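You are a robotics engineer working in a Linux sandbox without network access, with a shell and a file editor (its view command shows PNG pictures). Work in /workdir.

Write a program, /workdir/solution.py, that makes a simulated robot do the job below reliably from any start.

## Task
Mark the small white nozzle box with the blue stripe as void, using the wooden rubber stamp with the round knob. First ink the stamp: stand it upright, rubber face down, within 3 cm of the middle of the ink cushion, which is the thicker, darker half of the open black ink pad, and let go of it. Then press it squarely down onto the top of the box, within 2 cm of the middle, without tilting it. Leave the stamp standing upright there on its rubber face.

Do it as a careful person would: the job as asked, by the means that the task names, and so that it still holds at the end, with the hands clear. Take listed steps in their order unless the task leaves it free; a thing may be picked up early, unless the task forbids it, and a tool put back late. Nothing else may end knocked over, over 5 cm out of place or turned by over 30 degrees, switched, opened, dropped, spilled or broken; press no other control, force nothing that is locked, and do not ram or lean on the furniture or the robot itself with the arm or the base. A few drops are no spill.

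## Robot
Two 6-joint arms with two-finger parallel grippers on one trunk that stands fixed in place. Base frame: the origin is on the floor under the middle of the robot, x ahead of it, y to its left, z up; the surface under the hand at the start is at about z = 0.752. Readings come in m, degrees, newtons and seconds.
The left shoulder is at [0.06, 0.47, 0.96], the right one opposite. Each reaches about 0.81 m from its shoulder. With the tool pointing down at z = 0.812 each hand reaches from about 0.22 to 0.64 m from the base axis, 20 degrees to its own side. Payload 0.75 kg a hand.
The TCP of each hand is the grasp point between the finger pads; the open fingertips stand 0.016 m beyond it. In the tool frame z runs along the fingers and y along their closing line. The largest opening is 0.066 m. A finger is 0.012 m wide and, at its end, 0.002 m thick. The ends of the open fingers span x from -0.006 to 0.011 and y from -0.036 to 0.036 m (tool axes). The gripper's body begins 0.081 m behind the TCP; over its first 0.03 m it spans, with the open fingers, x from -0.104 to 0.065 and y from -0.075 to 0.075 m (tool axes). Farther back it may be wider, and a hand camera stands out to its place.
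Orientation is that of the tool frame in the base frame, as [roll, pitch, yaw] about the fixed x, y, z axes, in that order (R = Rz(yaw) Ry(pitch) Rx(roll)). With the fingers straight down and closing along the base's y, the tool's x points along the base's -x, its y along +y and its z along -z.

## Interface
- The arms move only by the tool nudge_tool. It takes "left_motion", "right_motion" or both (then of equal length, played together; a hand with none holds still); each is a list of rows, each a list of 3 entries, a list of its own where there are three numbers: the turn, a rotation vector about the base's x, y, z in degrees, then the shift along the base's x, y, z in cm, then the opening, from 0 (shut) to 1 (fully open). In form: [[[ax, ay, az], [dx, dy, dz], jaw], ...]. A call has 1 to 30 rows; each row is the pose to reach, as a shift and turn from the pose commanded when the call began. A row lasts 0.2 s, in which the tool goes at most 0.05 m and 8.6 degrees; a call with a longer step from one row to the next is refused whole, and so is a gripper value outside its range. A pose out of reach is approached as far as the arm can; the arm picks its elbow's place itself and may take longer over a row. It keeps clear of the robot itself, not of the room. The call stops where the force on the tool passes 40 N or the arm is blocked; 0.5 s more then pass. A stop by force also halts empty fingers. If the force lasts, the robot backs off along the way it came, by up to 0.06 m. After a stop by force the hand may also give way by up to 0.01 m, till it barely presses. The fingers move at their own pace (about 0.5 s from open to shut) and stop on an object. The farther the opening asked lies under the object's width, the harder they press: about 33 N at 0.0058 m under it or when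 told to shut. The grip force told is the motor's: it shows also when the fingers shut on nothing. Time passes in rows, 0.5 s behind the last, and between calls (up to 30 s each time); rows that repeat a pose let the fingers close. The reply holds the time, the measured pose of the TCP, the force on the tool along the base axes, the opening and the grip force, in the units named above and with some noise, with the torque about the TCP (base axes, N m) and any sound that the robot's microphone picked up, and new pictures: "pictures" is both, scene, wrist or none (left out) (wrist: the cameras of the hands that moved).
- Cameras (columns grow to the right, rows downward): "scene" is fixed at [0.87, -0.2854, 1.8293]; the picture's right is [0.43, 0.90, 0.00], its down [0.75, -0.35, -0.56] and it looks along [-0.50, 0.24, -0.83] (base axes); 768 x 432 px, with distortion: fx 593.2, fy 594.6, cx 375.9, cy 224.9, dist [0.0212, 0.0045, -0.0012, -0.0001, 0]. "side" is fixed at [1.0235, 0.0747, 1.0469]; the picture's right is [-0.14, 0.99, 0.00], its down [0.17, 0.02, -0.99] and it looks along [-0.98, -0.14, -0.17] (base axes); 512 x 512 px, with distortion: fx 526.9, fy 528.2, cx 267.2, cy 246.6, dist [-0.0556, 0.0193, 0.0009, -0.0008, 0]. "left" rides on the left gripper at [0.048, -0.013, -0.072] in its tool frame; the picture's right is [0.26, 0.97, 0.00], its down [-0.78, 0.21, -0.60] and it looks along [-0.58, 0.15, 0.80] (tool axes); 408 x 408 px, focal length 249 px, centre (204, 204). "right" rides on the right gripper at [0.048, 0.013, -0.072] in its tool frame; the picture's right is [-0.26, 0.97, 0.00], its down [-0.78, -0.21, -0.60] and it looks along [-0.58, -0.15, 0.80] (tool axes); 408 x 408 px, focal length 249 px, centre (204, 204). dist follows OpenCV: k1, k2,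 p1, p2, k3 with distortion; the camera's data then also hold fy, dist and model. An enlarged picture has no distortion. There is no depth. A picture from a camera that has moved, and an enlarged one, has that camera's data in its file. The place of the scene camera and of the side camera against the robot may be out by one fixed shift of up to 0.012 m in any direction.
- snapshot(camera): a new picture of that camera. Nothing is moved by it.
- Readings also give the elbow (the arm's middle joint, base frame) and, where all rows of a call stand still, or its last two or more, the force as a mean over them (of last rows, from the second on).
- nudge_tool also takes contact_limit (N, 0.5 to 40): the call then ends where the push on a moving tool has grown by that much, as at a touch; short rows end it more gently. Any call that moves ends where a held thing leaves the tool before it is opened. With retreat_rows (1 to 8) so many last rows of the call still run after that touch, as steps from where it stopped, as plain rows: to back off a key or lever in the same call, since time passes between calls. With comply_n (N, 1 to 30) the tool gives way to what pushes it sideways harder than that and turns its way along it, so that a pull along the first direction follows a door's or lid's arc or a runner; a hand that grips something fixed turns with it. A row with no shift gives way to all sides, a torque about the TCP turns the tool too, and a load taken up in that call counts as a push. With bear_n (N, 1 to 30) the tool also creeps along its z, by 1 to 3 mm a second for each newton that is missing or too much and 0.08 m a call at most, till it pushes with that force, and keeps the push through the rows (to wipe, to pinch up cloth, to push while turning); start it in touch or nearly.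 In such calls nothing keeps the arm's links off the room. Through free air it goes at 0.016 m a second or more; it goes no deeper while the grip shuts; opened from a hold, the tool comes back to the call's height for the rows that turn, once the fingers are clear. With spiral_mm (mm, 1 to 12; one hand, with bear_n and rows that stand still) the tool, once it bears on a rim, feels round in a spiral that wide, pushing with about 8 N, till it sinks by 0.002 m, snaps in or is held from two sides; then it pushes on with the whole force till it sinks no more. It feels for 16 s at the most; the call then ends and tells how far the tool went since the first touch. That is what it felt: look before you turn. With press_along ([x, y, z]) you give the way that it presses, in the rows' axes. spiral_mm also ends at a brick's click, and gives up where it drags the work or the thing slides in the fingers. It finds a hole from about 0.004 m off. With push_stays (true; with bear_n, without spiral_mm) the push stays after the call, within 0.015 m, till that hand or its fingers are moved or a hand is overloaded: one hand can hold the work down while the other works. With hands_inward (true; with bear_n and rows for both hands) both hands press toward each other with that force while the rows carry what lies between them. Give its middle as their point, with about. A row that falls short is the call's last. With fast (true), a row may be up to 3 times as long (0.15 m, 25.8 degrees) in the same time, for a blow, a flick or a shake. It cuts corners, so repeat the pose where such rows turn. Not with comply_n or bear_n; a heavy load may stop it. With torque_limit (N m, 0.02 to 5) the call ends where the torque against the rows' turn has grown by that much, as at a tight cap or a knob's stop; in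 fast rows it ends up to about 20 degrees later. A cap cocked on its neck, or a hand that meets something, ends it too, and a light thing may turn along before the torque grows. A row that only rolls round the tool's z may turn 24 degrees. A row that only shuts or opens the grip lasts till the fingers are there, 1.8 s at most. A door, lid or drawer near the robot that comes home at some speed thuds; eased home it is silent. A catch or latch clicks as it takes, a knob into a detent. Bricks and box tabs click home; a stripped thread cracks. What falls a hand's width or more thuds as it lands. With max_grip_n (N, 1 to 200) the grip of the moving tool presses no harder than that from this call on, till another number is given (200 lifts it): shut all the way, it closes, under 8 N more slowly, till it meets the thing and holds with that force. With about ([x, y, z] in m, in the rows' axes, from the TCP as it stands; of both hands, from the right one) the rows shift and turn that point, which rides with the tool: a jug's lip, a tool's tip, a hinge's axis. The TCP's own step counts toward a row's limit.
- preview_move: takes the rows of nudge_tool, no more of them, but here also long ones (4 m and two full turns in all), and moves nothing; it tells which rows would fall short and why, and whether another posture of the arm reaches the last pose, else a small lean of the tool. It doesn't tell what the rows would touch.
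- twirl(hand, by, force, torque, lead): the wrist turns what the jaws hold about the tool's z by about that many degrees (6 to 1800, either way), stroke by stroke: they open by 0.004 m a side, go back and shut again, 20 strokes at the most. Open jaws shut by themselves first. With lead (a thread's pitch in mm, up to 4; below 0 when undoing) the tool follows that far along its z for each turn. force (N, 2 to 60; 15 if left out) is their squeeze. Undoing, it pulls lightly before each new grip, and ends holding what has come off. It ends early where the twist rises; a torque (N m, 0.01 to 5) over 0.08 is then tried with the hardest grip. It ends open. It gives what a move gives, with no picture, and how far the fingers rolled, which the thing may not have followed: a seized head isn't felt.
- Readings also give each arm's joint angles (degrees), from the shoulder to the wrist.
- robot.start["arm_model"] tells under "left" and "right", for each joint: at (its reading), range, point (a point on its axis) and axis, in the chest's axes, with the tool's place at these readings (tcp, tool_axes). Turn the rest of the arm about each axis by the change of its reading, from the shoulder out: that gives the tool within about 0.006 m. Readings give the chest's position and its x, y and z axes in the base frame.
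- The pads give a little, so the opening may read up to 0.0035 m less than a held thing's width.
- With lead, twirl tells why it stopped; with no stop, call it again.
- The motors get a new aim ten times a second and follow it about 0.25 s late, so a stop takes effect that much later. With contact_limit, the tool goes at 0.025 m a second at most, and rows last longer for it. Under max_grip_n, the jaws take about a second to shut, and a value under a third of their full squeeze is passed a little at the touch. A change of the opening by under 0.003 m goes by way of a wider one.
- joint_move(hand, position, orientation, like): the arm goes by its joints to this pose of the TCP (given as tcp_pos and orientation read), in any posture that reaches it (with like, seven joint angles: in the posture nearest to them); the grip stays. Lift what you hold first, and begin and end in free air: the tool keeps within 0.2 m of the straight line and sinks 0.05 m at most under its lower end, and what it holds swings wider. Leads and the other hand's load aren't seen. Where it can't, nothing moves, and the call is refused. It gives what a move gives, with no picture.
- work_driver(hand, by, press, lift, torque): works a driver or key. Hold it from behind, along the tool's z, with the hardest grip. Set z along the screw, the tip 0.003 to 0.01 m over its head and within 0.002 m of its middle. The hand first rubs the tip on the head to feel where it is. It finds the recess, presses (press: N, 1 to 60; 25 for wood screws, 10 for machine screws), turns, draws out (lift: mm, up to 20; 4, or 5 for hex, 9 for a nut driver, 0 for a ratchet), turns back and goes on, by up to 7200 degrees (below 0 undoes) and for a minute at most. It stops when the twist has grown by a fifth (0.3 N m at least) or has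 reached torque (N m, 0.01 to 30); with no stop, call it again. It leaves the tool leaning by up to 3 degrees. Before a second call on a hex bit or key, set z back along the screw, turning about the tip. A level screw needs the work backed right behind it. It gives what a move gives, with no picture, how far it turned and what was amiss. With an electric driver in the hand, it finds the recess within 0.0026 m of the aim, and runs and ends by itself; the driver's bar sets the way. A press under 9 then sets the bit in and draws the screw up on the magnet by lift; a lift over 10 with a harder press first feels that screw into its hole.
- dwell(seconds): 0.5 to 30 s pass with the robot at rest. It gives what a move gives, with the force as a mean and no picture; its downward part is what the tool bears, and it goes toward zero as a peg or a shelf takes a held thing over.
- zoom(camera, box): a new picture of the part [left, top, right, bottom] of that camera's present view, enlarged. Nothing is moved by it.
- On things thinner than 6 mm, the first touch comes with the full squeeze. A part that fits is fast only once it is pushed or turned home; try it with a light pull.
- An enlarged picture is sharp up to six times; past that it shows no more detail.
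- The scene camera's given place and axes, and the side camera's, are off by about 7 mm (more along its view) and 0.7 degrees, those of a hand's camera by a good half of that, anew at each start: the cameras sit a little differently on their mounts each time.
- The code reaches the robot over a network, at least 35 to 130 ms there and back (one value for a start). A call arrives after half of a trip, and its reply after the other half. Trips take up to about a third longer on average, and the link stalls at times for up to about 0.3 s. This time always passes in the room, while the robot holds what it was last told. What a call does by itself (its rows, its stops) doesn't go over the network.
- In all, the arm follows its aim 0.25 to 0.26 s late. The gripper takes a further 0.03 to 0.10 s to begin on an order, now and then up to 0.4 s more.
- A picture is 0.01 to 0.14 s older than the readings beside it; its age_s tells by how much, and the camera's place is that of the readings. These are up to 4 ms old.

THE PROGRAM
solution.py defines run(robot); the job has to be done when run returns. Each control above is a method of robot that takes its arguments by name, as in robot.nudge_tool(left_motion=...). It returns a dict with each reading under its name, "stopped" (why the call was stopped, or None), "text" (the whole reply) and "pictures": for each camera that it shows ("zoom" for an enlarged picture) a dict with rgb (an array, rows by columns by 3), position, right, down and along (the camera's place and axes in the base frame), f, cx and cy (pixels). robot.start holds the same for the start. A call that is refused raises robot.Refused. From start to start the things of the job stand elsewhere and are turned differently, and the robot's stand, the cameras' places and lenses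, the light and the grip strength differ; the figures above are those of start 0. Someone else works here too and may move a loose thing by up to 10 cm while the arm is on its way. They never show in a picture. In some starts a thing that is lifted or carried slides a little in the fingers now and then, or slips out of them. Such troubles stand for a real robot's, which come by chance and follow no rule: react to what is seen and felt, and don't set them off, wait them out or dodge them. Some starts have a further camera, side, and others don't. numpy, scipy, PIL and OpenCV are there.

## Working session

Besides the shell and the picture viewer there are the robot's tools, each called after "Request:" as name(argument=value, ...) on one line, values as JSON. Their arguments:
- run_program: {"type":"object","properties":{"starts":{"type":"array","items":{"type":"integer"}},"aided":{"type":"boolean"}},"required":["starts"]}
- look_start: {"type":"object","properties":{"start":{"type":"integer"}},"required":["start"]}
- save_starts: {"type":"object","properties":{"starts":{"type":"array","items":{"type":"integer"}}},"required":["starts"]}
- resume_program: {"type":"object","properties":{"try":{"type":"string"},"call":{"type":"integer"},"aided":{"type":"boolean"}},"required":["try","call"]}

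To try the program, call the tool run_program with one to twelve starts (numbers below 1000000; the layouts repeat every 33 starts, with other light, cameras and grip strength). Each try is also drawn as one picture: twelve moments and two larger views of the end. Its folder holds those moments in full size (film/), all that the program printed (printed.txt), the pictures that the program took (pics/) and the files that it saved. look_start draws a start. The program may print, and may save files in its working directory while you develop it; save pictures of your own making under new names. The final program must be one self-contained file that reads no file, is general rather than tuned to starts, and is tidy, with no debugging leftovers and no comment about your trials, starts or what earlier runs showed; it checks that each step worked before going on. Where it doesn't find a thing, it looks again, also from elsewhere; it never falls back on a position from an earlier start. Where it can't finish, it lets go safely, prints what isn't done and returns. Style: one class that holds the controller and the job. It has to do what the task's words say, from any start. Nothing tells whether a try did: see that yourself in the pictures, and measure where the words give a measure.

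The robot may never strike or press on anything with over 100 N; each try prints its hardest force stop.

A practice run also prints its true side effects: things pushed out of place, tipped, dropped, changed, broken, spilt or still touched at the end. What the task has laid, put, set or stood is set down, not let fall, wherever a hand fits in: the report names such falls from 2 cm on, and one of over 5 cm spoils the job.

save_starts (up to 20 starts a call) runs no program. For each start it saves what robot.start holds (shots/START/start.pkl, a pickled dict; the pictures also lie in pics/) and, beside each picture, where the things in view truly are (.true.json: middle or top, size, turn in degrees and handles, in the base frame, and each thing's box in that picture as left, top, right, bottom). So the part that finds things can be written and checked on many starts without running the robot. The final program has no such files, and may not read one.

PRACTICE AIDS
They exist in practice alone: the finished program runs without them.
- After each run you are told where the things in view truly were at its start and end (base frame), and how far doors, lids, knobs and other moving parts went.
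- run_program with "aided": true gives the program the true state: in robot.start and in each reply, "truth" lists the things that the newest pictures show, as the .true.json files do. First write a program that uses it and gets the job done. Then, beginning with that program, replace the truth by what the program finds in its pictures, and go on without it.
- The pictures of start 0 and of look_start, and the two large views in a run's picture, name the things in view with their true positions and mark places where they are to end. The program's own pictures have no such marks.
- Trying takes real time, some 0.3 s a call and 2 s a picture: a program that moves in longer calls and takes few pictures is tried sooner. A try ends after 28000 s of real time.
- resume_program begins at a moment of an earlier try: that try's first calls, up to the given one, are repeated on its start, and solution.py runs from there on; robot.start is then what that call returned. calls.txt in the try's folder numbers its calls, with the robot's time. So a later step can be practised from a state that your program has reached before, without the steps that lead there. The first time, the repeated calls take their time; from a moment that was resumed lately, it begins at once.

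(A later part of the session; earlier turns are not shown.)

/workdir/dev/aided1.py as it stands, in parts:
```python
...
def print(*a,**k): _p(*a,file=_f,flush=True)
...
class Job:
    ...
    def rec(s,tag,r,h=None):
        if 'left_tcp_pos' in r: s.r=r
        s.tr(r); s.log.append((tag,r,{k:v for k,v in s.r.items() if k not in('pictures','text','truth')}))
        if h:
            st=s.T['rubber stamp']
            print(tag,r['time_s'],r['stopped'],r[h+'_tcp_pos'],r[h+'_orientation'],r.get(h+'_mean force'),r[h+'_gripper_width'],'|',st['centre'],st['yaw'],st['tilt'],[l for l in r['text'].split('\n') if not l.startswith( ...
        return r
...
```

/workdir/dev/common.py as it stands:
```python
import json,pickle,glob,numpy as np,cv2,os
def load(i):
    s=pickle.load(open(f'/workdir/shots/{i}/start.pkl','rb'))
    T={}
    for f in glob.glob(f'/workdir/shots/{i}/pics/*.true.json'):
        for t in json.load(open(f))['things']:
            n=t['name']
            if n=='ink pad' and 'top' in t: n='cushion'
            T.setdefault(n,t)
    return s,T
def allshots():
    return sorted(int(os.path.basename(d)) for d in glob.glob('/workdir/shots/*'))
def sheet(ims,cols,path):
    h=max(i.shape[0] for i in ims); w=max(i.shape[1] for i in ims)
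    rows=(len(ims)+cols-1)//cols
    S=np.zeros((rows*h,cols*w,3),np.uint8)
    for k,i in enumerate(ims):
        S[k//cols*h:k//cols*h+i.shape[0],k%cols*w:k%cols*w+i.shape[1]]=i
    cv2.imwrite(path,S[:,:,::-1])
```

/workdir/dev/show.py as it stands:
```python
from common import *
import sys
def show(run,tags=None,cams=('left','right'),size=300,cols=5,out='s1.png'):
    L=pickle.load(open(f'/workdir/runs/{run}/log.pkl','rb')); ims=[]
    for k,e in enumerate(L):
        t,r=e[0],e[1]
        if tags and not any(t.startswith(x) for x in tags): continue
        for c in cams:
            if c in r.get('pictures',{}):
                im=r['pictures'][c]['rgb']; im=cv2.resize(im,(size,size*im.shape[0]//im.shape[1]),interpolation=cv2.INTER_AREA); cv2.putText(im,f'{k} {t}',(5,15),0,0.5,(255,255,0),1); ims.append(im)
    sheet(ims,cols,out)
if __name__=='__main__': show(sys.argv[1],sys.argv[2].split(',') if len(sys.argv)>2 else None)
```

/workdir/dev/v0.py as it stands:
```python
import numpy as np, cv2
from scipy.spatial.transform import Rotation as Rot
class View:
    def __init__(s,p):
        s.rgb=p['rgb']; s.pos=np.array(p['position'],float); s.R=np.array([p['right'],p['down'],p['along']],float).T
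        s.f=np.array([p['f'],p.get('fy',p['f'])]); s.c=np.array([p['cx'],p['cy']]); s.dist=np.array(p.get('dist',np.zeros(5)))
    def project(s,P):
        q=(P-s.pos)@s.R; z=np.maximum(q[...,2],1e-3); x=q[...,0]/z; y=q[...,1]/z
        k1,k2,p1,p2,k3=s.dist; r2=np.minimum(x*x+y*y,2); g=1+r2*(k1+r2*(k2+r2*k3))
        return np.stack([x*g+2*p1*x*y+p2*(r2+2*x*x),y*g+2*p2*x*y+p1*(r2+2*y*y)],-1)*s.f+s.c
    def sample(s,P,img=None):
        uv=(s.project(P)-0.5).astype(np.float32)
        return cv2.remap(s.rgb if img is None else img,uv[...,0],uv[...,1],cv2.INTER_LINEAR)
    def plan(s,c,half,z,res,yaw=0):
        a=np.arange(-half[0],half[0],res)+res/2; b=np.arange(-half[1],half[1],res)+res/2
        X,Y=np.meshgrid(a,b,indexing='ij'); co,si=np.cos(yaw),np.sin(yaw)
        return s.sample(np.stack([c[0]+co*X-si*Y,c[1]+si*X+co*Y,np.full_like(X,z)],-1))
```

Request:
run_program(starts=[2,3,4,5,6,7,9,11,12,13], aided=true)

```text
start 2: the program ran to its end; ended at 91 s after 62 calls; force stops 0; side effects: none; picture: runs/004_start2/film.png
truly, at the start (base frame, m): rubber stamp middle [0.342, -0.037, 0.791], turned -90.0 degrees; ink pad top [0.484, -0.118, 0.766], turned -110.0 degrees; nozzle box middle [0.295, -0.247, 0.777], turned 95.0 degrees; probe switch middle [0.44, 0.181, 0.789], turned to -0.0 degrees (shut 0.0, open 60.0); ink pad middle [0.518, -0.13, 0.76], turned -110.0 degrees; laser height probe middle [0.495, 0.181, 0.767], turned 0.0 degrees; clear spatter guard middle [0.667, -0.4, 0.787], turned -90.0 degrees
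truly, at the end (base frame, m): rubber stamp middle [0.298, -0.249, 0.841], turned -84.0 degrees; ink pad top [0.484, -0.118, 0.766], turned -110.0 degrees; nozzle box middle [0.295, -0.247, 0.777], turned 95.0 degrees; GAS key middle [0.453, 0.529, 0.812], slid to -0.0 (shut 0.0, open 0.002); CLEAR key middle [0.436, 0.551, 0.812], slid to -0.0 (shut 0.0, open 0.002); HOLD key middle [0.471, 0.506, 0.812], slid to -0.0 (shut 0.0, open 0.002); RUN key middle [0.488, 0.484, 0.812], slid to -0.0 (shut 0.0, open 0.002); DEL key middle [0.476, 0.547, 0.812], slid to -0.0 (shut 0.0, open 0.002); HOME key middle [0.459, 0.569, 0.812], slid to -0.0 (shut 0.0, open 0.002); REC key middle [0.494, 0.524, 0.812], slid to -0.0 (shut 0.0, open 0.002); ink pad middle [0.518, -0.13, 0.76], turned -110.0 degrees; pendant enabling button middle [0.505, 0.395, 0.796], slid to -0.0 (shut 0.0, open 0.003); SPEED key middle [0.511, 0.502, 0.812], slid to -0.0 (shut 0.0, open 0.002); pendant stop button middle [0.56, 0.371, 0.836], slid to 0.0 (shut 0.0, open 0.006); Y plus key middle [0.499, 0.565, 0.812], slid to -0.0 (shut 0.0, open 0.002); Z plus key middle [0.481, 0.587, 0.812], slid to -0.0 (shut 0.0, open 0.002)
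truly, parts that move: probe switch turns from 0 (shut) to 60 (open) degrees: -0 at the start, -0 to -0 on the way, -0 at the end; GAS key slides from 0 (shut) to 2 (open) mm: -0 at the start, -0 to -0 on the way, -0 at the end; CLEAR key slides from 0 (shut) to 2 (open) mm: -0 at the start, -0 to -0 on the way, -0 at the end; HOLD key slides from 0 (shut) to 2 (open) mm: -0 at the start, -0 to -0 on the way, -0 at the end; RUN key slides from 0 (shut) to 2 (open) mm: -0 at the start, -0 to -0 on the way, -0 at the end; DEL key slides from 0 (shut) to 2 (open) mm: -0 at the start, -0 to -0 on the way, -0 at the end; HOME key slides from 0 (shut) to 2 (open) mm: -0 at the start, -0 to -0 on the way, -0 at the end; REC key slides from 0 (shut) to 2 (open) mm: -0 at the start, -0 to -0 on the way, -0 at the end

start 3: the program ran to its end; ended at 95 s after 62 calls; force stops 0; side effects: none; picture: runs/004_start3/film.png
truly, at the start (base frame, m): rubber stamp middle [0.347, 0.126, 0.791], turned -90.0 degrees; ink pad top [0.466, -0.166, 0.766], turned -36.0 degrees; nozzle box middle [0.294, -0.246, 0.777], turned 6.0 degrees; probe switch middle [0.39, 0.22, 0.789], turned to -0.0 degrees (shut 0.0, open 60.0); laser height probe middle [0.445, 0.22, 0.767], turned 0.0 degrees; ink pad middle [0.487, -0.137, 0.76], turned -36.0 degrees; clear spatter guard middle [0.717, -0.4, 0.787], turned -90.0 degrees; pendant stop button middle [0.61, 0.371, 0.836], slid to 0.0 (shut 0.0, open 0.006)
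truly, at the end (base frame, m): rubber stamp middle [0.296, -0.249, 0.841], turned 5.0 degrees; ink pad top [0.466, -0.167, 0.766], turned -36.0 degrees; nozzle box middle [0.294, -0.246, 0.777], turned 6.0 degrees; ink pad middle [0.487, -0.137, 0.76], turned -36.0 degrees; CLEAR key middle [0.486, 0.551, 0.812], slid to -0.0 (shut 0.0, open 0.002); GAS key middle [0.503, 0.529, 0.812], slid to -0.0 (shut 0.0, open 0.002); HOLD key middle [0.521, 0.506, 0.812], slid to -0.0 (shut 0.0, open 0.002); RUN key middle [0.538, 0.484, 0.812], slid to -0.0 (shut 0.0, open 0.002); probe switch middle [0.39, 0.22, 0.789], turned to -0.0 degrees (shut 0.0, open 60.0); HOME key middle [0.509, 0.569, 0.812], slid to -0.0 (shut 0.0, open 0.002); DEL key middle [0.526, 0.547, 0.812], slid to -0.0 (shut 0.0, open 0.002); REC key middle [0.544, 0.524, 0.812], slid to -0.0 (shut 0.0, open 0.002); pendant enabling button middle [0.555, 0.395, 0.796], slid to -0.0 (shut 0.0, open 0.003); SPEED key middle [0.561, 0.502, 0.812], slid to -0.0 (shut 0.0, open 0.002); Z plus key middle [0.531, 0.587, 0.812], slid to -0.0 (shut 0.0, open 0.002); Y plus key middle [0.549, 0.565, 0.812], slid to -0.0 (shut 0.0, open 0.002)
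truly, parts that move: probe switch turns from 0 (shut) to 60 (open) degrees: -0 at the start, -0 to -0 on the way, -0 at the end; pendant stop button slides from 0 (shut) to 6 (open) mm: 0 at the start, 0 to 0 on the way, 0 at the end; CLEAR key slides from 0 (shut) to 2 (open) mm: -0 at the start, -0 to -0 on the way, -0 at the end; GAS key slides from 0 (shut) to 2 (open) mm: -0 at the start, -0 to -0 on the way, -0 at the end; HOLD key slides from 0 (shut) to 2 (open) mm: -0 at the start, -0 to -0 on the way, -0 at the end; HOME key slides from 0 (shut) to 2 (open) mm: -0 at the start, -0 to -0 on the way, -0 at the end; DEL key slides from 0 (shut) to 2 (open) mm: -0 at the start, -0 to -0 on the way, -0 at the end; REC key slides from 0 (shut) to 2 (open) mm: -0 at the start, -0 to -0 on the way, -0 at the end

start 4: the program ran to its end; ended at 92 s after 60 calls; force stops 0; side effects: none; picture: runs/004_start4/film.png
truly, at the start (base frame, m): rubber stamp middle [0.313, 0.189, 0.791], turned -90.0 degrees; ink pad top [0.53, -0.071, 0.766], turned 52.0 degrees; nozzle box middle [0.411, -0.289, 0.777], turned -75.0 degrees; probe switch middle [0.39, 0.22, 0.789], turned to -0.0 degrees (shut 0.0, open 60.0); laser height probe middle [0.446, 0.22, 0.767], turned 0.0 degrees; ink pad middle [0.502, -0.048, 0.76], turned 52.0 degrees; clear spatter guard middle [0.767, -0.4, 0.787], turned -90.0 degrees
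truly, at the end (base frame, m): rubber stamp middle [0.415, -0.29, 0.841], turned -75.0 degrees; ink pad top [0.531, -0.07, 0.766], turned 52.0 degrees; nozzle box middle [0.411, -0.289, 0.777], turned -75.0 degrees; probe switch middle [0.39, 0.22, 0.789], turned to -0.0 degrees (shut 0.0, open 60.0); CLEAR key middle [0.536, 0.551, 0.812], slid to -0.0 (shut 0.0, open 0.002); GAS key middle [0.553, 0.529, 0.812], slid to -0.0 (shut 0.0, open 0.002); ink pad middle [0.502, -0.048, 0.76], turned 52.0 degrees; HOLD key middle [0.571, 0.506, 0.812], slid to -0.0 (shut 0.0, open 0.002); laser height probe middle [0.446, 0.22, 0.767], turned 0.0 degrees; RUN key middle [0.589, 0.484, 0.812], slid to -0.0 (shut 0.0, open 0.002); HOME key middle [0.559, 0.569, 0.812], slid to -0.0 (shut 0.0, open 0.002); DEL key middle [0.576, 0.547, 0.812], slid to -0.0 (shut 0.0, open 0.002); REC key middle [0.594, 0.524, 0.812], slid to -0.0 (shut 0.0, open 0.002); pendant enabling button middle [0.605, 0.395, 0.796], slid to -0.0 (shut 0.0, open 0.003); SPEED key middle [0.611, 0.502, 0.812], slid to -0.0 (shut 0.0, open 0.002); clear spatter guard middle [0.767, -0.4, 0.787], turned -90.0 degrees
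truly, parts that move: probe switch turns from 0 (shut) to 60 (open) degrees: -0 at the start, -0 to -0 on the way, -0 at the end; CLEAR key slides from 0 (shut) to 2 (open) mm: -0 at the start, -0 to -0 on the way, -0 at the end; GAS key slides from 0 (shut) to 2 (open) mm: -0 at the start, -0 to -0 on the way, -0 at the end; HOLD key slides from 0 (shut) to 2 (open) mm: -0 at the start, -0 to -0 on the way, -0 at the end; RUN key slides from 0 (shut) to 2 (open) mm: -0 at the start, -0 to -0 on the way, -0 at the end; HOME key slides from 0 (shut) to 2 (open) mm: -0 at the start, -0 to -0 on the way, -0 at the end; DEL key slides from 0 (shut) to 2 (open) mm: -0 at the start, -0 to -0 on the way, -0 at the end; REC key slides from 0 (shut) to 2 (open) mm: -0 at the start, -0 to -0 on the way, -0 at the end

start 5: the program ran to its end; ended at 92 s after 62 calls; force stops 0; side effects: none; picture: runs/004_start5/film.png
truly, at the start (base frame, m): rubber stamp middle [0.308, 0.283, 0.791], turned -90.0 degrees; ink pad top [0.284, 0.011, 0.766], turned -115.0 degrees; nozzle box middle [0.372, -0.15, 0.777], turned 18.0 degrees; ink pad middle [0.317, -0.004, 0.76], turned -115.0 degrees; probe switch middle [0.386, 0.42, 0.789], turned to -0.0 degrees (shut 0.0, open 60.0); laser height probe middle [0.442, 0.42, 0.767], turned 0.0 degrees
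truly, at the end (base frame, m): rubber stamp middle [0.372, -0.149, 0.841], turned -159.0 degrees; ink pad top [0.284, 0.011, 0.766], turned -115.0 degrees; nozzle box middle [0.372, -0.15, 0.777], turned 18.0 degrees; ink pad middle [0.317, -0.004, 0.76], turned -115.0 degrees; probe switch middle [0.386, 0.42, 0.789], turned to -0.0 degrees (shut 0.0, open 60.0); laser height probe middle [0.442, 0.42, 0.767], turned 0.0 degrees; clear spatter guard middle [0.767, -0.2, 0.787], turned -90.0 degrees; pendant enabling button middle [0.605, 0.595, 0.796], slid to -0.0 (shut 0.0, open 0.003)
truly, parts that move: probe switch turns from 0 (shut) to 60 (open) degrees: -0 at the start, -0 to -0 on the way, -0 at the end; pendant enabling button slides from 0 (shut) to 3 (open) mm: -0 at the start, -0 to -0 on the way, -0 at the end

start 6: the program ran to its end; ended at 97 s after 62 calls; force stops 0; side effects: none; picture: runs/004_start6/film.png
truly, at the start (base frame, m): rubber stamp middle [0.515, -0.063, 0.791], turned -90.0 degrees; ink pad top [0.305, -0.098, 0.766], turned 178.0 degrees; nozzle box middle [0.402, -0.353, 0.777], turned -14.0 degrees; CLEAR key middle [0.486, 0.501, 0.812], slid to -0.0 (shut 0.0, open 0.002); HOME key middle [0.509, 0.519, 0.812], slid to -0.0 (shut 0.0, open 0.002); Z plus key middle [0.532, 0.537, 0.812], slid to -0.0 (shut 0.0, open 0.002); GAS key middle [0.503, 0.479, 0.812], slid to -0.0 (shut 0.0, open 0.002); DEL key middle [0.526, 0.497, 0.812], slid to -0.0 (shut 0.0, open 0.002); Z minus key middle [0.554, 0.555, 0.812], slid to -0.0 (shut 0.0, open 0.002); Y plus key middle [0.549, 0.514, 0.812], slid to -0.0 (shut 0.0, open 0.002); HOLD key middle [0.521, 0.456, 0.812], slid to -0.0 (shut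 0.0, open 0.002); Y minus key middle [0.572, 0.532, 0.812], slid to -0.0 (shut 0.0, open 0.002); REC key middle [0.544, 0.474, 0.812], slid to -0.0 (shut 0.0, open 0.002); X plus key middle [0.567, 0.492, 0.812], slid to -0.0 (shut 0.0, open 0.002); X minus key middle [0.59, 0.51, 0.812], slid to -0.0 (shut 0.0, open 0.002); RUN key middle [0.538, 0.434, 0.812], slid to -0.0 (shut 0.0, open 0.002)
truly, at the end (base frame, m): rubber stamp middle [0.405, -0.351, 0.841], turned -15.0 degrees; ink pad top [0.305, -0.098, 0.766], turned 178.0 degrees; nozzle box middle [0.402, -0.353, 0.777], turned -14.0 degrees; CLEAR key middle [0.486, 0.501, 0.812], slid to -0.0 (shut 0.0, open 0.002); GAS key middle [0.503, 0.479, 0.812], slid to -0.0 (shut 0.0, open 0.002); HOLD key middle [0.521, 0.456, 0.812], slid to -0.0 (shut 0.0, open 0.002); HOME key middle [0.509, 0.519, 0.812], slid to -0.0 (shut 0.0, open 0.002); DEL key middle [0.526, 0.497, 0.812], slid to -0.0 (shut 0.0, open 0.002); RUN key middle [0.538, 0.434, 0.812], slid to -0.0 (shut 0.0, open 0.002); REC key middle [0.544, 0.474, 0.812], slid to -0.0 (shut 0.0, open 0.002); ink pad middle [0.304, -0.134, 0.76], turned 178.0 degrees; Z plus key middle [0.532, 0.537, 0.812], slid to -0.0 (shut 0.0, open 0.002); SPEED key middle [0.561, 0.452, 0.812], slid to -0.0 (shut 0.0, open 0.002); Y plus key middle [0.549, 0.514, 0.812], slid to -0.0 (shut 0.0, open 0.002); X plus key middle [0.567, 0.492, 0.812], slid to -0.0 (shut 0.0, open 0.002); pendant enabling button middle [0.555, 0.345, 0.796], slid to -0.0 (shut 0.0, open 0.003)
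truly, parts that move: CLEAR key slides from 0 (shut) to 2 (open) mm: -0 at the start, -0 to -0 on the way, -0 at the end; HOME key slides from 0 (shut) to 2 (open) mm: -0 at the start, -0 to -0 on the way, -0 at the end; Z plus key slides from 0 (shut) to 2 (open) mm: -0 at the start, -0 to -0 on the way, -0 at the end; GAS key slides from 0 (shut) to 2 (open) mm: -0 at the start, -0 to -0 on the way, -0 at the end; DEL key slides from 0 (shut) to 2 (open) mm: -0 at the start, -0 to -0 on the way, -0 at the end; Z minus key slides from 0 (shut) to 2 (open) mm: -0 at the start, -0 to -0 on the way, -0 at the end; Y plus key slides from 0 (shut) to 2 (open) mm: -0 at the start, -0 to -0 on the way, -0 at the end; HOLD key slides from 0 (shut) to 2 (open) mm: -0 at the start, -0 to -0 on the way, -0 at the end

start 7: the program ran to its end; ended at 98 s after 60 calls; force stops 0; side effects: none; picture: runs/004_start7/film.png
truly, at the start (base frame, m): rubber stamp middle [0.576, 0.029, 0.791], turned -90.0 degrees; ink pad top [0.447, -0.022, 0.766], turned -168.0 degrees; nozzle box middle [0.53, -0.267, 0.777], turned -16.0 degrees; HOME key middle [0.459, 0.569, 0.812], slid to -0.0 (shut 0.0, open 0.002); CLEAR key middle [0.436, 0.551, 0.812], slid to -0.0 (shut 0.0, open 0.002); Z plus key middle [0.481, 0.587, 0.812], slid to -0.0 (shut 0.0, open 0.002); Z minus key middle [0.504, 0.605, 0.812], slid to -0.0 (shut 0.0, open 0.002); DEL key middle [0.476, 0.547, 0.812], slid to -0.0 (shut 0.0, open 0.002); GAS key middle [0.453, 0.529, 0.812], slid to -0.0 (shut 0.0, open 0.002); Y plus key middle [0.499, 0.565, 0.812], slid to -0.0 (shut 0.0, open 0.002); Y minus key middle [0.522, 0.582, 0.812], slid to -0.0 (shut 0.0, open 0.002); REC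 key middle [0.494, 0.524, 0.812], slid to -0.0 (shut 0.0, open 0.002); HOLD key middle [0.471, 0.506, 0.812], slid to -0.0 (shut 0.0, open 0.002); X plus key middle [0.517, 0.542, 0.812], slid to -0.0 (shut 0.0, open 0.002); X minus key middle [0.539, 0.56, 0.812], slid to -0.0 (shut 0.0, open 0.002); SPEED key middle [0.511, 0.502, 0.812], slid to -0.0 (shut 0.0, open 0.002)
truly, at the end (base frame, m): rubber stamp middle [0.531, -0.266, 0.841], turned 164.0 degrees; ink pad top [0.447, -0.022, 0.766], turned -168.0 degrees; nozzle box middle [0.53, -0.267, 0.777], turned -16.0 degrees; clear spatter guard middle [0.667, -0.4, 0.787], turned -90.0 degrees; GAS key middle [0.453, 0.529, 0.812], slid to -0.0 (shut 0.0, open 0.002); CLEAR key middle [0.436, 0.551, 0.812], slid to -0.0 (shut 0.0, open 0.002); HOLD key middle [0.471, 0.506, 0.812], slid to -0.0 (shut 0.0, open 0.002); RUN key middle [0.488, 0.484, 0.812], slid to -0.0 (shut 0.0, open 0.002); ink pad middle [0.455, -0.057, 0.76], turned -168.0 degrees; DEL key middle [0.476, 0.547, 0.812], slid to -0.0 (shut 0.0, open 0.002); HOME key middle [0.459, 0.569, 0.812], slid to -0.0 (shut 0.0, open 0.002); REC key middle [0.494, 0.524, 0.812], slid to -0.0 (shut 0.0, open 0.002); SPEED key middle [0.511, 0.502, 0.812], slid to -0.0 (shut 0.0, open 0.002); pendant enabling button middle [0.505, 0.395, 0.796], slid to -0.0 (shut 0.0, open 0.003); pendant stop button middle [0.56, 0.371, 0.836], slid to 0.0 (shut 0.0, open 0.006); Y plus key middle [0.499, 0.565, 0.812], slid to -0.0 (shut 0.0, open 0.002)
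truly, parts that move: HOME key slides from 0 (shut) to 2 (open) mm: -0 at the start, -0 to -0 on the way, -0 at the end; CLEAR key slides from 0 (shut) to 2 (open) mm: -0 at the start, -0 to -0 on the way, -0 at the end; Z plus key slides from 0 (shut) to 2 (open) mm: -0 at the start, -0 to -0 on the way, -0 at the end; Z minus key slides from 0 (shut) to 2 (open) mm: -0 at the start, -0 to -0 on the way, -0 at the end; DEL key slides from 0 (shut) to 2 (open) mm: -0 at the start, -0 to -0 on the way, -0 at the end; GAS key slides from 0 (shut) to 2 (open) mm: -0 at the start, -0 to -0 on the way, -0 at the end; Y plus key slides from 0 (shut) to 2 (open) mm: -0 at the start, -0 to -0 on the way, -0 at the end; Y minus key slides from 0 (shut) to 2 (open) mm: -0 at the start, -0 to -0 on the way, -0 at the end

start 9: the program ran to its end; ended at 93 s after 60 calls; force stops 0; side effects: none; picture: runs/004_start9/film.png
truly, at the start (base frame, m): rubber stamp middle [0.351, 0.085, 0.791], turned -90.0 degrees; ink pad top [0.447, -0.23, 0.766], turned -36.0 degrees; nozzle box middle [0.443, -0.408, 0.777], turned 155.0 degrees; probe switch middle [0.44, 0.148, 0.789], turned to -0.0 degrees (shut 0.0, open 60.0); laser height probe middle [0.496, 0.148, 0.767], turned 0.0 degrees; ink pad middle [0.468, -0.2, 0.76], turned -36.0 degrees; clear spatter guard middle [0.667, -0.35, 0.787], turned -90.0 degrees
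truly, at the end (base frame, m): rubber stamp middle [0.443, -0.408, 0.841], turned -26.0 degrees; ink pad top [0.447, -0.23, 0.766], turned -35.0 degrees; nozzle box middle [0.443, -0.408, 0.777], turned 155.0 degrees; ink pad middle [0.468, -0.2, 0.76], turned -35.0 degrees; clear spatter guard middle [0.667, -0.35, 0.787], turned -90.0 degrees; HOLD key middle [0.471, 0.556, 0.812], slid to -0.0 (shut 0.0, open 0.002); RUN key middle [0.489, 0.534, 0.812], slid to -0.0 (shut 0.0, open 0.002); GAS key middle [0.453, 0.579, 0.812], slid to -0.0 (shut 0.0, open 0.002); pendant enabling button middle [0.505, 0.445, 0.796], slid to -0.0 (shut 0.0, open 0.003); CLEAR key middle [0.436, 0.601, 0.812], slid to -0.0 (shut 0.0, open 0.002); pendant stop button middle [0.561, 0.421, 0.836], slid to 0.0 (shut 0.0, open 0.006); REC key middle [0.494, 0.574, 0.812], slid to -0.0 (shut 0.0, open 0.002); SPEED key middle [0.511, 0.552, 0.812], slid to -0.0 (shut 0.0, open 0.002); DEL key middle [0.476, 0.597, 0.812], slid to -0.0 (shut 0.0, open 0.002); HOME key middle [0.459, 0.619, 0.812], slid to -0.0 (shut 0.0, open 0.002); X plus key middle [0.517, 0.592, 0.812], slid to -0.0 (shut 0.0, open 0.002)
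truly, parts that move: probe switch turns from 0 (shut) to 60 (open) degrees: -0 at the start, -0 to -0 on the way, -0 at the end; HOLD key slides from 0 (shut) to 2 (open) mm: -0 at the start, -0 to -0 on the way, -0 at the end; RUN key slides from 0 (shut) to 2 (open) mm: -0 at the start, -0 to -0 on the way, -0 at the end; GAS key slides from 0 (shut) to 2 (open) mm: -0 at the start, -0 to -0 on the way, -0 at the end; pendant enabling button slides from 0 (shut) to 3 (open) mm: -0 at the start, -0 to -0 on the way, -0 at the end; CLEAR key slides from 0 (shut) to 2 (open) mm: -0 at the start, -0 to -0 on the way, -0 at the end; pendant stop button slides from 0 (shut) to 6 (open) mm: 0 at the start, 0 to 0 on the way, 0 at the end; REC key slides from 0 (shut) to 2 (open) mm: -0 at the start, -0 to -0 on the way, -0 at the end

start 11: the program ran to its end; ended at 89 s after 63 calls; force stops 0; side effects: none; picture: runs/004_start11/film.png
truly, at the start (base frame, m): rubber stamp middle [0.435, 0.083, 0.791], turned -90.0 degrees; ink pad top [0.353, -0.001, 0.766], turned 112.0 degrees; nozzle box middle [0.358, -0.207, 0.777], turned 114.0 degrees; ink pad middle [0.319, -0.014, 0.76], turned 112.0 degrees; probe switch middle [0.443, 0.27, 0.789], turned to -0.0 degrees (shut 0.0, open 60.0); laser height probe middle [0.499, 0.27, 0.767], turned 0.0 degrees; clear spatter guard middle [0.717, -0.35, 0.787], turned -90.0 degrees
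truly, at the end (base frame, m): rubber stamp middle [0.359, -0.203, 0.841], turned -65.0 degrees; ink pad top [0.353, -0.001, 0.766], turned 112.0 degrees; nozzle box middle [0.358, -0.207, 0.777], turned 114.0 degrees; ink pad middle [0.319, -0.014, 0.76], turned 112.0 degrees; probe switch middle [0.443, 0.27, 0.789], turned to -0.0 degrees (shut 0.0, open 60.0); GAS key middle [0.503, 0.579, 0.812], slid to -0.0 (shut 0.0, open 0.002); HOLD key middle [0.521, 0.556, 0.812], slid to -0.0 (shut 0.0, open 0.002); CLEAR key middle [0.486, 0.601, 0.812], slid to -0.0 (shut 0.0, open 0.002); RUN key middle [0.539, 0.534, 0.812], slid to -0.0 (shut 0.0, open 0.002); pendant enabling button middle [0.555, 0.445, 0.796], slid to -0.0 (shut 0.0, open 0.003); DEL key middle [0.526, 0.597, 0.812], slid to -0.0 (shut 0.0, open 0.002); REC key middle [0.544, 0.574, 0.812], slid to -0.0 (shut 0.0, open 0.002); HOME key middle [0.509, 0.619, 0.812], slid to -0.0 (shut 0.0, open 0.002); pendant stop button middle [0.611, 0.421, 0.836], slid to 0.0 (shut 0.0, open 0.006); laser height probe middle [0.499, 0.27, 0.767], turned 0.0 degrees; SPEED key middle [0.561, 0.552, 0.812], slid to -0.0 (shut 0.0, open 0.002)
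truly, parts that move: probe switch turns from 0 (shut) to 60 (open) degrees: -0 at the start, -0 to -0 on the way, -0 at the end; pendant stop button slides from 0 (shut) to 6 (open) mm: 0 at the start, 0 to 0 on the way, 0 at the end; pendant enabling button slides from 0 (shut) to 3 (open) mm: -0 at the start, -0 to -0 on the way, -0 at the end; GAS key slides from 0 (shut) to 2 (open) mm: -0 at the start, -0 to -0 on the way, -0 at the end; HOLD key slides from 0 (shut) to 2 (open) mm: -0 at the start, -0 to -0 on the way, -0 at the end; CLEAR key slides from 0 (shut) to 2 (open) mm: -0 at the start, -0 to -0 on the way, -0 at the end; RUN key slides from 0 (shut) to 2 (open) mm: -0 at the start, -0 to -0 on the way, -0 at the end; DEL key slides from 0 (shut) to 2 (open) mm: -0 at the start, -0 to -0 on the way, -0 at the end

start 12: the program ran to its end; ended at 98 s after 64 calls; force stops 0; side effects: none; picture: runs/004_start12/film.png
truly, at the start (base frame, m): rubber stamp middle [0.301, 0.033, 0.791], turned -90.0 degrees; ink pad top [0.444, 0.099, 0.766], turned 169.0 degrees; nozzle box middle [0.397, -0.279, 0.777], turned -84.0 degrees; ink pad middle [0.437, 0.064, 0.76], turned 169.0 degrees; probe switch middle [0.351, 0.27, 0.789], turned to -0.0 degrees (shut 0.0, open 60.0); laser height probe middle [0.407, 0.27, 0.767], turned 0.0 degrees; clear spatter guard middle [0.667, -0.35, 0.787], turned -90.0 degrees
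truly, at the end (base frame, m): rubber stamp middle [0.405, -0.281, 0.841], turned -85.0 degrees; ink pad top [0.444, 0.099, 0.766], turned 169.0 degrees; nozzle box middle [0.397, -0.279, 0.777], turned -84.0 degrees; probe switch middle [0.351, 0.27, 0.789], turned to -0.0 degrees (shut 0.0, open 60.0); HOLD key middle [0.471, 0.556, 0.812], slid to -0.0 (shut 0.0, open 0.002); RUN key middle [0.489, 0.534, 0.812], slid to -0.0 (shut 0.0, open 0.002); GAS key middle [0.453, 0.579, 0.812], slid to -0.0 (shut 0.0, open 0.002); pendant enabling button middle [0.505, 0.445, 0.796], slid to -0.0 (shut 0.0, open 0.003); CLEAR key middle [0.436, 0.601, 0.812], slid to -0.0 (shut 0.0, open 0.002); pendant stop button middle [0.561, 0.421, 0.836], slid to 0.0 (shut 0.0, open 0.006); laser height probe middle [0.407, 0.27, 0.767], turned 0.0 degrees; REC key middle [0.494, 0.574, 0.812], slid to -0.0 (shut 0.0, open 0.002); SPEED key middle [0.511, 0.552, 0.812], slid to -0.0 (shut 0.0, open 0.002); DEL key middle [0.476, 0.597, 0.812], slid to -0.0 (shut 0.0, open 0.002); X plus key middle [0.517, 0.592, 0.812], slid to -0.0 (shut 0.0, open 0.002); RESET key middle [0.534, 0.57, 0.812], slid to -0.0 (shut 0.0, open 0.002)
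truly, parts that move: probe switch turns from 0 (shut) to 60 (open) degrees: -0 at the start, -0 to -0 on the way, -0 at the end; vise jaw slides from -70 (shut) to 36 (open) mm: 0 at the start, 0 to 0 on the way, 0 at the end; HOLD key slides from 0 (shut) to 2 (open) mm: -0 at the start, -0 to -0 on the way, -0 at the end; RUN key slides from 0 (shut) to 2 (open) mm: -0 at the start, -0 to -0 on the way, -0 at the end; GAS key slides from 0 (shut) to 2 (open) mm: -0 at the start, -0 to -0 on the way, -0 at the end; pendant enabling button slides from 0 (shut) to 3 (open) mm: -0 at the start, -0 to -0 on the way, -0 at the end; CLEAR key slides from 0 (shut) to 2 (open) mm: -0 at the start, -0 to -0 on the way, -0 at the end; pendant stop button slides from 0 (shut) to 6 (open) mm: 0 at the start, 0 to 0 on the way, 0 at the end

start 13: the program ran to its end; ended at 95 s after 61 calls; force stops 0; side effects: none; picture: runs/004_start13/film.png
truly, at the start (base frame, m): rubber stamp middle [0.27, 0.142, 0.791], turned -90.0 degrees; ink pad top [0.378, -0.079, 0.766], turned 110.0 degrees; nozzle box middle [0.21, -0.271, 0.777], turned -88.0 degrees; ink pad middle [0.344, -0.091, 0.76], turned 110.0 degrees; clear spatter guard middle [0.667, -0.4, 0.787], turned -90.0 degrees; laser height probe middle [0.3, 0.22, 0.767], turned 0.0 degrees; probe switch middle [0.244, 0.22, 0.789], turned to -0.0 degrees (shut 0.0, open 60.0); monitor power button middle [0.845, -0.366, 0.81], slid to -0.0 (shut 0.0, open 0.002); pendant stop button middle [0.56, 0.371, 0.836], slid to 0.0 (shut 0.0, open 0.006); pendant enabling button middle [0.505, 0.395, 0.796], slid to -0.0 (shut 0.0, open 0.003)
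truly, at the end (base frame, m): rubber stamp middle [0.208, -0.261, 0.841], turned -89.0 degrees; ink pad top [0.378, -0.078, 0.766], turned 110.0 degrees; nozzle box middle [0.21, -0.271, 0.777], turned -88.0 degrees; GAS key middle [0.453, 0.529, 0.812], slid to -0.0 (shut 0.0, open 0.002); CLEAR key middle [0.436, 0.551, 0.812], slid to -0.0 (shut 0.0, open 0.002); ink pad middle [0.344, -0.091, 0.76], turned 110.0 degrees; HOLD key middle [0.471, 0.506, 0.812], slid to -0.0 (shut 0.0, open 0.002); RUN key middle [0.488, 0.484, 0.812], slid to -0.0 (shut 0.0, open 0.002); DEL key middle [0.476, 0.547, 0.812], slid to -0.0 (shut 0.0, open 0.002); HOME key middle [0.459, 0.569, 0.812], slid to -0.0 (shut 0.0, open 0.002); REC key middle [0.494, 0.524, 0.812], slid to -0.0 (shut 0.0, open 0.002); SPEED key middle [0.511, 0.502, 0.812], slid to -0.0 (shut 0.0, open 0.002); pendant enabling button middle [0.505, 0.395, 0.796], slid to -0.0 (shut 0.0, open 0.003); probe switch middle [0.244, 0.22, 0.789], turned to -0.0 degrees (shut 0.0, open 60.0); pendant stop button middle [0.56, 0.371, 0.836], slid to 0.0 (shut 0.0, open 0.006); Y plus key middle [0.499, 0.565, 0.812], slid to -0.0 (shut 0.0, open 0.002)
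truly, parts that move: probe switch turns from 0 (shut) to 60 (open) degrees: -0 at the start, -0 to -0 on the way, -0 at the end; monitor power button slides from 0 (shut) to 2 (open) mm: -0 at the start, -0 to -0 on the way, -0 at the end; pendant stop button slides from 0 (shut) to 6 (open) mm: 0 at the start, 0 to 0 on the way, 0 at the end; pendant enabling button slides from 0 (shut) to 3 (open) mm: -0 at the start, -0 to -0 on the way, -0 at the end; RUN key slides from 0 (shut) to 2 (open) mm: -0 at the start, -0 to -0 on the way, -0 at the end; HOLD key slides from 0 (shut) to 2 (open) mm: -0 at the start, -0 to -0 on the way, -0 at the end; GAS key slides from 0 (shut) to 2 (open) mm: -0 at the start, -0 to -0 on the way, -0 at the end; SPEED key slides from 0 (shut) to 2 (open) mm: -0 at the start, -0 to -0 on the way, -0 at the end
```

```bash
cd /workdir
cd dev; python3 - <<'E'
from common import *
from scipy.spatial.transform import Rotation as Rot
for d in sorted(glob.glob('../runs/00[34]_*')):
    L=pickle.load(open(d+'/log.pkl','rb')); o=[]
    for t,r,rd in L:
        if t.split()[0] in('shut','lift','hover','low') and 'left_tcp_pos' in r and r.get('pictures'):
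            h='left' if rd['left_gripper_width']<0.05 else 'right'
            st=[x for x in r['truth'] if x['name']=='rubber stamp']
            if not st: continue
            R=Rot.from_euler('xyz',rd[h+'_orientation'],degrees=True)
            o.append(f"{t[0]}{(R.inv().apply(np.array(st[0]['handles'][0])-rd[h+'_tcp_pos'])*1000).round().astype(int).tolist()}t{st[0]['tilt']}w{rd[h+'_gripper_width']*1000:.0f}".replace(' ',''))
    print(d[-7:],' '.join(o))
E
grep -h "PLAN\|PREVIEW" ../runs/004*/trace.txt | sed 's/np.float64//g' | cut -c1-100 | awk 'NR<3 || /PLAN/' | python3 -c "
import sys,re
print([re.sub(r'(\.\d\d)\d+',r'\1',l.strip()) for l in sys.stdin])"
python3 - <<'E'
from common import *
ims=[]
for d,tag in (('004_start2','approach0'),('004_start2','shut'),('004_start5','approach0')):
    L=pickle.load(open(f'../runs/{d}/log.pkl','rb'))
    for t,r,rd in L:
        if t==tag and r.get('pictures'):
            im=list(r['pictures'].values())[0]['rgb']; im=(255*(im/255.)**0.6).astype(np.uint8); ims.append(cv2.resize(im,(510,510),interpolation=cv2.INTER_CUBIC)); break
sheet(ims,3,'s1.png')
E
```

```text
_start1 s[1,-1,-3]t0w26 l[0,0,-3]t2w26 h[3,-2,-6]t8w26 l[3,-2,-6]t8w26 s[1,-1,-3]t1w26 l[0,-1,-3]t2w27 h[1,-1,-4]t1w27 l[1,-2,-4]t2w27
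start18 s[1,11,-3]t0w29 l[0,9,-2]t7w29 h[-3,3,0]t9w28 l[-3,3,0]t9w28 s[0,5,-2]t0w28 l[0,5,-2]t1w28 h[3,0,4]t1w28 l[3,0,5]t1w28
start11 s[1,2,-3]t1w27 l[1,3,-1]t3w28 h[-1,6,-1]t3w28 l[-1,5,-1]t2w28 s[-3,2,-6]t0w25 l[-4,2,-5]t0w25 h[-3,1,-8]t1w25 l[-2,1,-8]t1w25
start12 s[1,-4,-5]t4w27 l[1,-5,-4]t3w27 h[7,-4,-4]t3w27 l[6,-4,-4]t3w27 s[0,-2,-2]t0w26 l[0,-2,-1]t0w26 h[-8,-2,-2]t3w26 l[-9,-2,-2]t2w26
start13 s[1,1,-2]t1w27 l[1,2,-2]t1w27 h[-1,2,-1]t1w27 l[0,3,-1]t1w27 s[0,9,-3]t0w27 l[0,8,-4]t0w27 h[3,8,-4]t2w27 l[3,9,-4]t1w27
_start2 s[2,-4,-4]t1w26 l[1,-4,-5]t1w26 h[-1,-3,-6]t1w26 l[0,-3,-5]t1w26 s[-1,-3,-5]t0w26 l[-1,-3,-4]t0w26 h[1,-3,-5]t0w26 l[1,-3,-5]t0w26
_start3 s[1,-12,-2]t0w27 l[3,-10,1]t3w28 h[-1,0,-4]t7w28 l[-1,-1,-5]t7w28 s[-1,-6,-3]t0w27 l[-1,-6,-2]t0w27 h[4,-4,-2]t1w27 l[5,-4,-2]t1w27
_start4 s[-2,-5,-2]t1w27 l[-1,-4,-2]t1w28 h[1,-6,0]t1w27 l[0,-7,0]t0w28 s[1,-3,-2]t2w27 l[1,-1,-3]t2w27 h[0,-2,-4]t1w27 l[0,-3,-4]t1w27
_start5 s[1,2,-3]t0w27 l[0,-1,-2]t1w27 h[1,1,-2]t1w27 l[1,3,-3]t1w27 s[0,0,-6]t0w26 l[-1,1,-6]t0w26 h[0,1,-6]t1w26 l[0,0,-6]t0w26
_start6 s[0,3,-3]t0w27 l[0,2,-3]t1w27 h[-1,0,-2]t1w27 l[-1,-1,-2]t1w27 s[-1,3,-3]t1w27 l[-1,2,-3]t1w27 h[0,0,-3]t1w27 l[0,1,-3]t1w27
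_start7 s[0,-10,-2]t0w28 l[1,-10,-1]t7w28 h[0,-3,7]t4w28 l[0,-3,7]t4w28 s[0,-3,-4]t0w26 l[0,-3,-4]t0w26 h[-2,-2,-6]t1w26 l[-2,-1,-6]t0w26
_start9 s[1,-3,-2]t1w27 l[1,-4,-2]t1w27 h[1,1,-1]t2w27 l[1,1,-1]t3w27 s[0,-2,-2]t0w27 l[0,-3,-2]t0w27 h[1,-1,-2]t0w27 l[0,0,-2]t1w27
["PLAN ((6.72), 'left', (-1.04), (0.0), (0.38))", 'PREVIEW every row is in reach', "PLAN ((6.64), 'right', (0.87), (0.17), (0.03", "PLAN ((3.52), 'left', (-1.57), (0.0), (1.37))", "PLAN ((40.45), 'right', (1.04), (0.61), (-1.27", "PLAN ((20.83), 'left', (-1.04), (0.34), (0.34)", "PLAN ((2.74), 'right', (0.34), (0.0), (-0.31))", "PLAN ((3.67), 'right', (1.04), (0.0), (-0.34))", "PLAN ((5.65), 'right', (0.52), (0.0), (0.40))", "PLAN ((33.44), 'right', (1.04), (0.48), (0.94)", "PLAN ((1.66), 'right', (0.34), (0.0), (0.71))", "PLAN ((41.34), 'right', (1.04), (0.73), (-0.66", "PLAN ((23.56), 'right', (0.69), (0.34), (0.92)", "PLAN ((0.87), 'left', (-0.69), (0.0), (-0.43))", "PLAN ((2.97), 'right', (1.39), (0.0), (-0.78))", "PLAN ((23.63), 'right', (0.69), (0.34), (1.53)", "PLAN ((0.56), 'right', (0.69), (0.0), (-0.20))", "PLAN ((41.30), 'left', (-0.34), (0.61), (-1.18", "PLAN ((12.29), 'right', (0.87), (0.17), (-0.64", "PLAN ((26.15), 'right', (1.04), (0.34), (0.94", "PLAN ((0.57), 'right', (0.34), (0.0), (0.17))"]
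```

View /workdir/dev/s1.png

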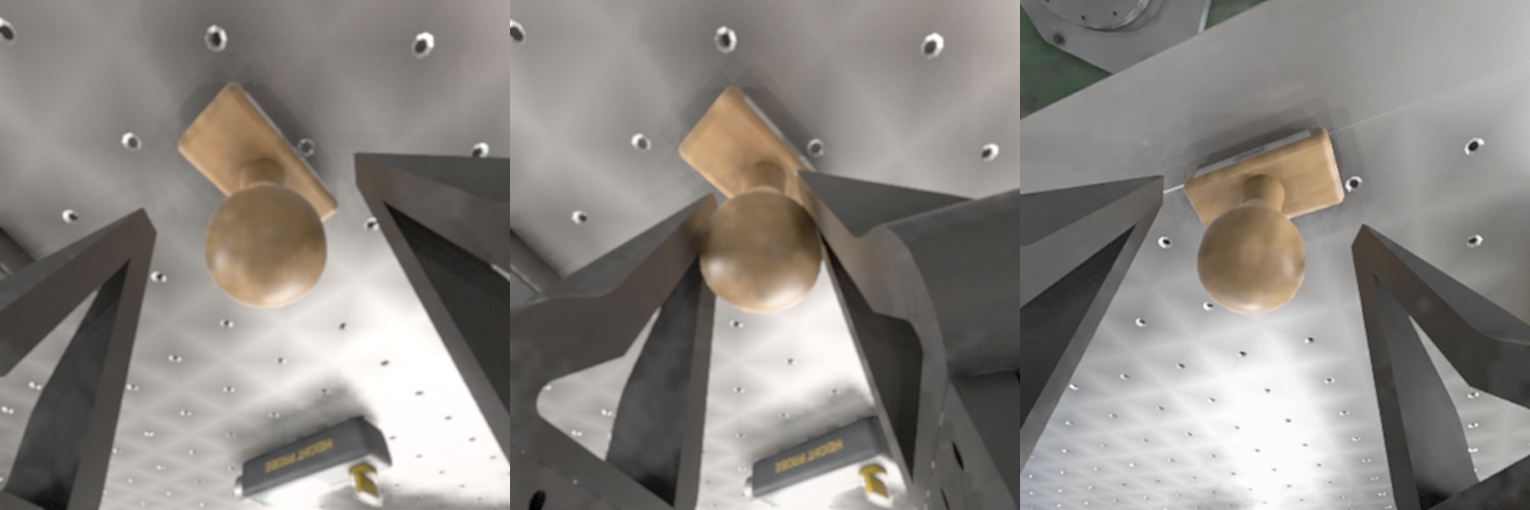

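```bash
cd /workdir/dev; cat > ff.py <<'E'
from common import *
from v0 import *
from scipy.optimize import minimize
from scipy.ndimage import map_coordinates
groups=[]
for d in sorted(glob.glob('../runs/00[34]_*')):
    L=pickle.load(open(d+'/log.pkl','rb'))
    for h in ('left','right'):
        G={}
        for t,r,rd in L:
            if h in r.get('pictures',{}):
                p=r['pictures'][h]; R=Rot.from_euler('xyz',rd[h+'_orientation'],degrees=True).as_matrix()
                v=View(p); pos=R.T@(v.pos-rd[h+'_tcp_pos']); Rc=R.T@v.R
                w=rd[h+'_gripper_width']; key='o' if w>0.06 else 'c'
                if key=='c' and not t.endswith('cushion') and 'c' in G and len(G['c'])>3: continue
                G.setdefault(key,[]).append((np.log(cv2.cvtColor(p['rgb'],cv2.COLOR_RGB2GRAY)+10.),w,pos,Rc))
        if len(G.get('o',[]))>=5:
            groups.append((d[-7:],h,[(np.mean([x[0] for x in g],0).astype(np.float32),np.mean([x[1] for x in g]),np.mean([x[2] for x in g],0),g[0][3]) for g in G.values()]))
def lines(m,w):
    out=[]
    for s in (1,-1):
        A=np.array([m[5],s*(w/2+0.002),0.016]);B=np.array([-m[6],s*w/2,0.016]);C=np.array([-m[0],s*(w/2+m[4]),-0.02]);D=np.array([m[1],s*(w/2+m[2]),-0.005]);A0=np.array([m[5],s*(w/2+m[3]),0.016])
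        out+=[(D,A,s,14),(A0,B,s,5),(B,C,s,14)]
    return out
def score(m,t,pics,sig,cache={}):
    tot=0
    for im,w,pos,Rc in pics:
        k=(id(im),sig)
        if k not in cache: cache[k]=cv2.GaussianBlur(im,(0,0),sig)
        for li,(P,Q,s,n) in enumerate(lines(m,w)):
            if w<0.05 and li%3==1: continue
            X=P+(Q-P)*np.linspace(0.08,0.92,n)[:,None]; q=(X-pos-t)@Rc; uv=q[:,:2]/q[:,2:]*248.9+203.5
            e=uv[-1]-uv[0]; nn=np.array([e[1],-e[0]])/np.linalg.norm(e)*-s*sig
            f=lambda u:map_coordinates(cache[k],u.T[::-1],order=1,mode='nearest')
            tot+=(f(uv+nn)-f(uv-nn)).sum()
    return tot
m=np.array([0.017,0.0125,0.010,0.0,0.0,0.006,0.006]); ts=[np.zeros(3) for g in groups]
for sig in (12,6,3,1.5,1.5):
    for i,g in enumerate(groups):
        ts[i]=minimize(lambda t:-score(m,t/1000,g[2],sig),ts[i]*1000,method='Nelder-Mead',options=dict(initial_simplex=ts[i]*1000+np.r_[np.zeros((1,3)),np.eye(3)]*sig/3,xatol=0.05,fatol=0.01)).x/1000
    m=minimize(lambda m:-sum(score(m/1000,t,g[2],sig) for t,g in zip(ts,groups)),m*1000,method='Nelder-Mead',options=dict(initial_simplex=m*1000+np.r_[np.zeros((1,7)),np.eye(7)]*sig/3,maxfev=250)).x/1000
    print(sig,(m*1000).round(1),(np.mean(ts,0)*1000).round(1),(np.std(ts,0)*1000).round(1))
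ims=[]
for g,t in zip(groups,ts):
    print(g[0],g[1],(t*1000).round(1),end='; ')
for g,t in list(zip(groups,ts))[:4]:
    for im,w,pos,Rc in g[2]:
        I=cv2.cvtColor(np.clip((im-2.5)*80,0,255).astype(np.uint8),cv2.COLOR_GRAY2RGB)
        for P,Q,s,n in lines(m,w):
            q=(np.array([P,Q])-pos-t)@Rc; uv=q[:,:2]/q[:,2:]*248.9+203.5
            cv2.line(I,*[tuple(u) for u in uv.round().astype(int).tolist()],(255,0,0),1)
        ims.append(I[:, :])
sheet(ims[:6],3,'s1.png')
print(groups[0][1],groups[0][2][0][2:])
E
time python3 ff.py
```

```text
12 [18.   9.6 17.7 -8.3  3.4  6.9 13.8] [-9.3 -0.9 23.5] [3.1 3.1 4.3]
6 [ 21.    9.3  18.3 -10.3   4.3   6.8  11.4] [-10.5  -1.2  26.3] [3.1 3.4 5.8]
3 [ 22.7   9.1  18.7 -10.7   4.7   6.9  10. ] [-10.5  -1.3  25.9] [3.  3.3 6.4]
1.5 [ 23.6   8.8  19.4 -11.1   4.7   6.9   8.8] [-10.2  -1.4  24.8] [3.8 3.  8.2]
1.5 [ 23.5   8.6  19.9 -11.1   4.6   6.9   8.7] [-10.2  -1.4  24.7] [3.9 3.  8.3]
_start1 right [-10.4  -5.1  27. ]; start18 right [-14.3   2.1  33. ]; start11 left [-10.7   3.   24.3]; start11 right [-8.9 -1.2 23.2]; start12 left [-5.7 -0.6 13.2]; start12 right [-13.3  -1.5  29.4]; start13 left [-3.9  1.7  9.6]; start13 right [-11.2   0.1  34.5]; _start2 right [-12.5  -1.8  24.1]; _start3 right [-7.6 -1.9 20.9]; _start4 right [-8.2 -4.4 32.2]; _start5 left [-0.7  2.6 11.4]; _start5 right [-12.    1.2  22.8]; _start6 right [-16.   -8.2  40.1]; _start7 left [-11.   -3.6  16. ]; _start7 right [-11.9  -4.6  32.4]; _start9 right [-14.4  -2.2  25.4]; right (array([ 0.04812085,  0.01244059, -0.07199815]), array([[-0.25542335, -0.77444714, -0.5788371 ],
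       [ 0.96675945, -0.20380668, -0.15400093],
       [ 0.00128384, -0.59892626,  0.80074924]]))
real	0m37.413s
user	0m37.077s
sys	0m0.623s
```

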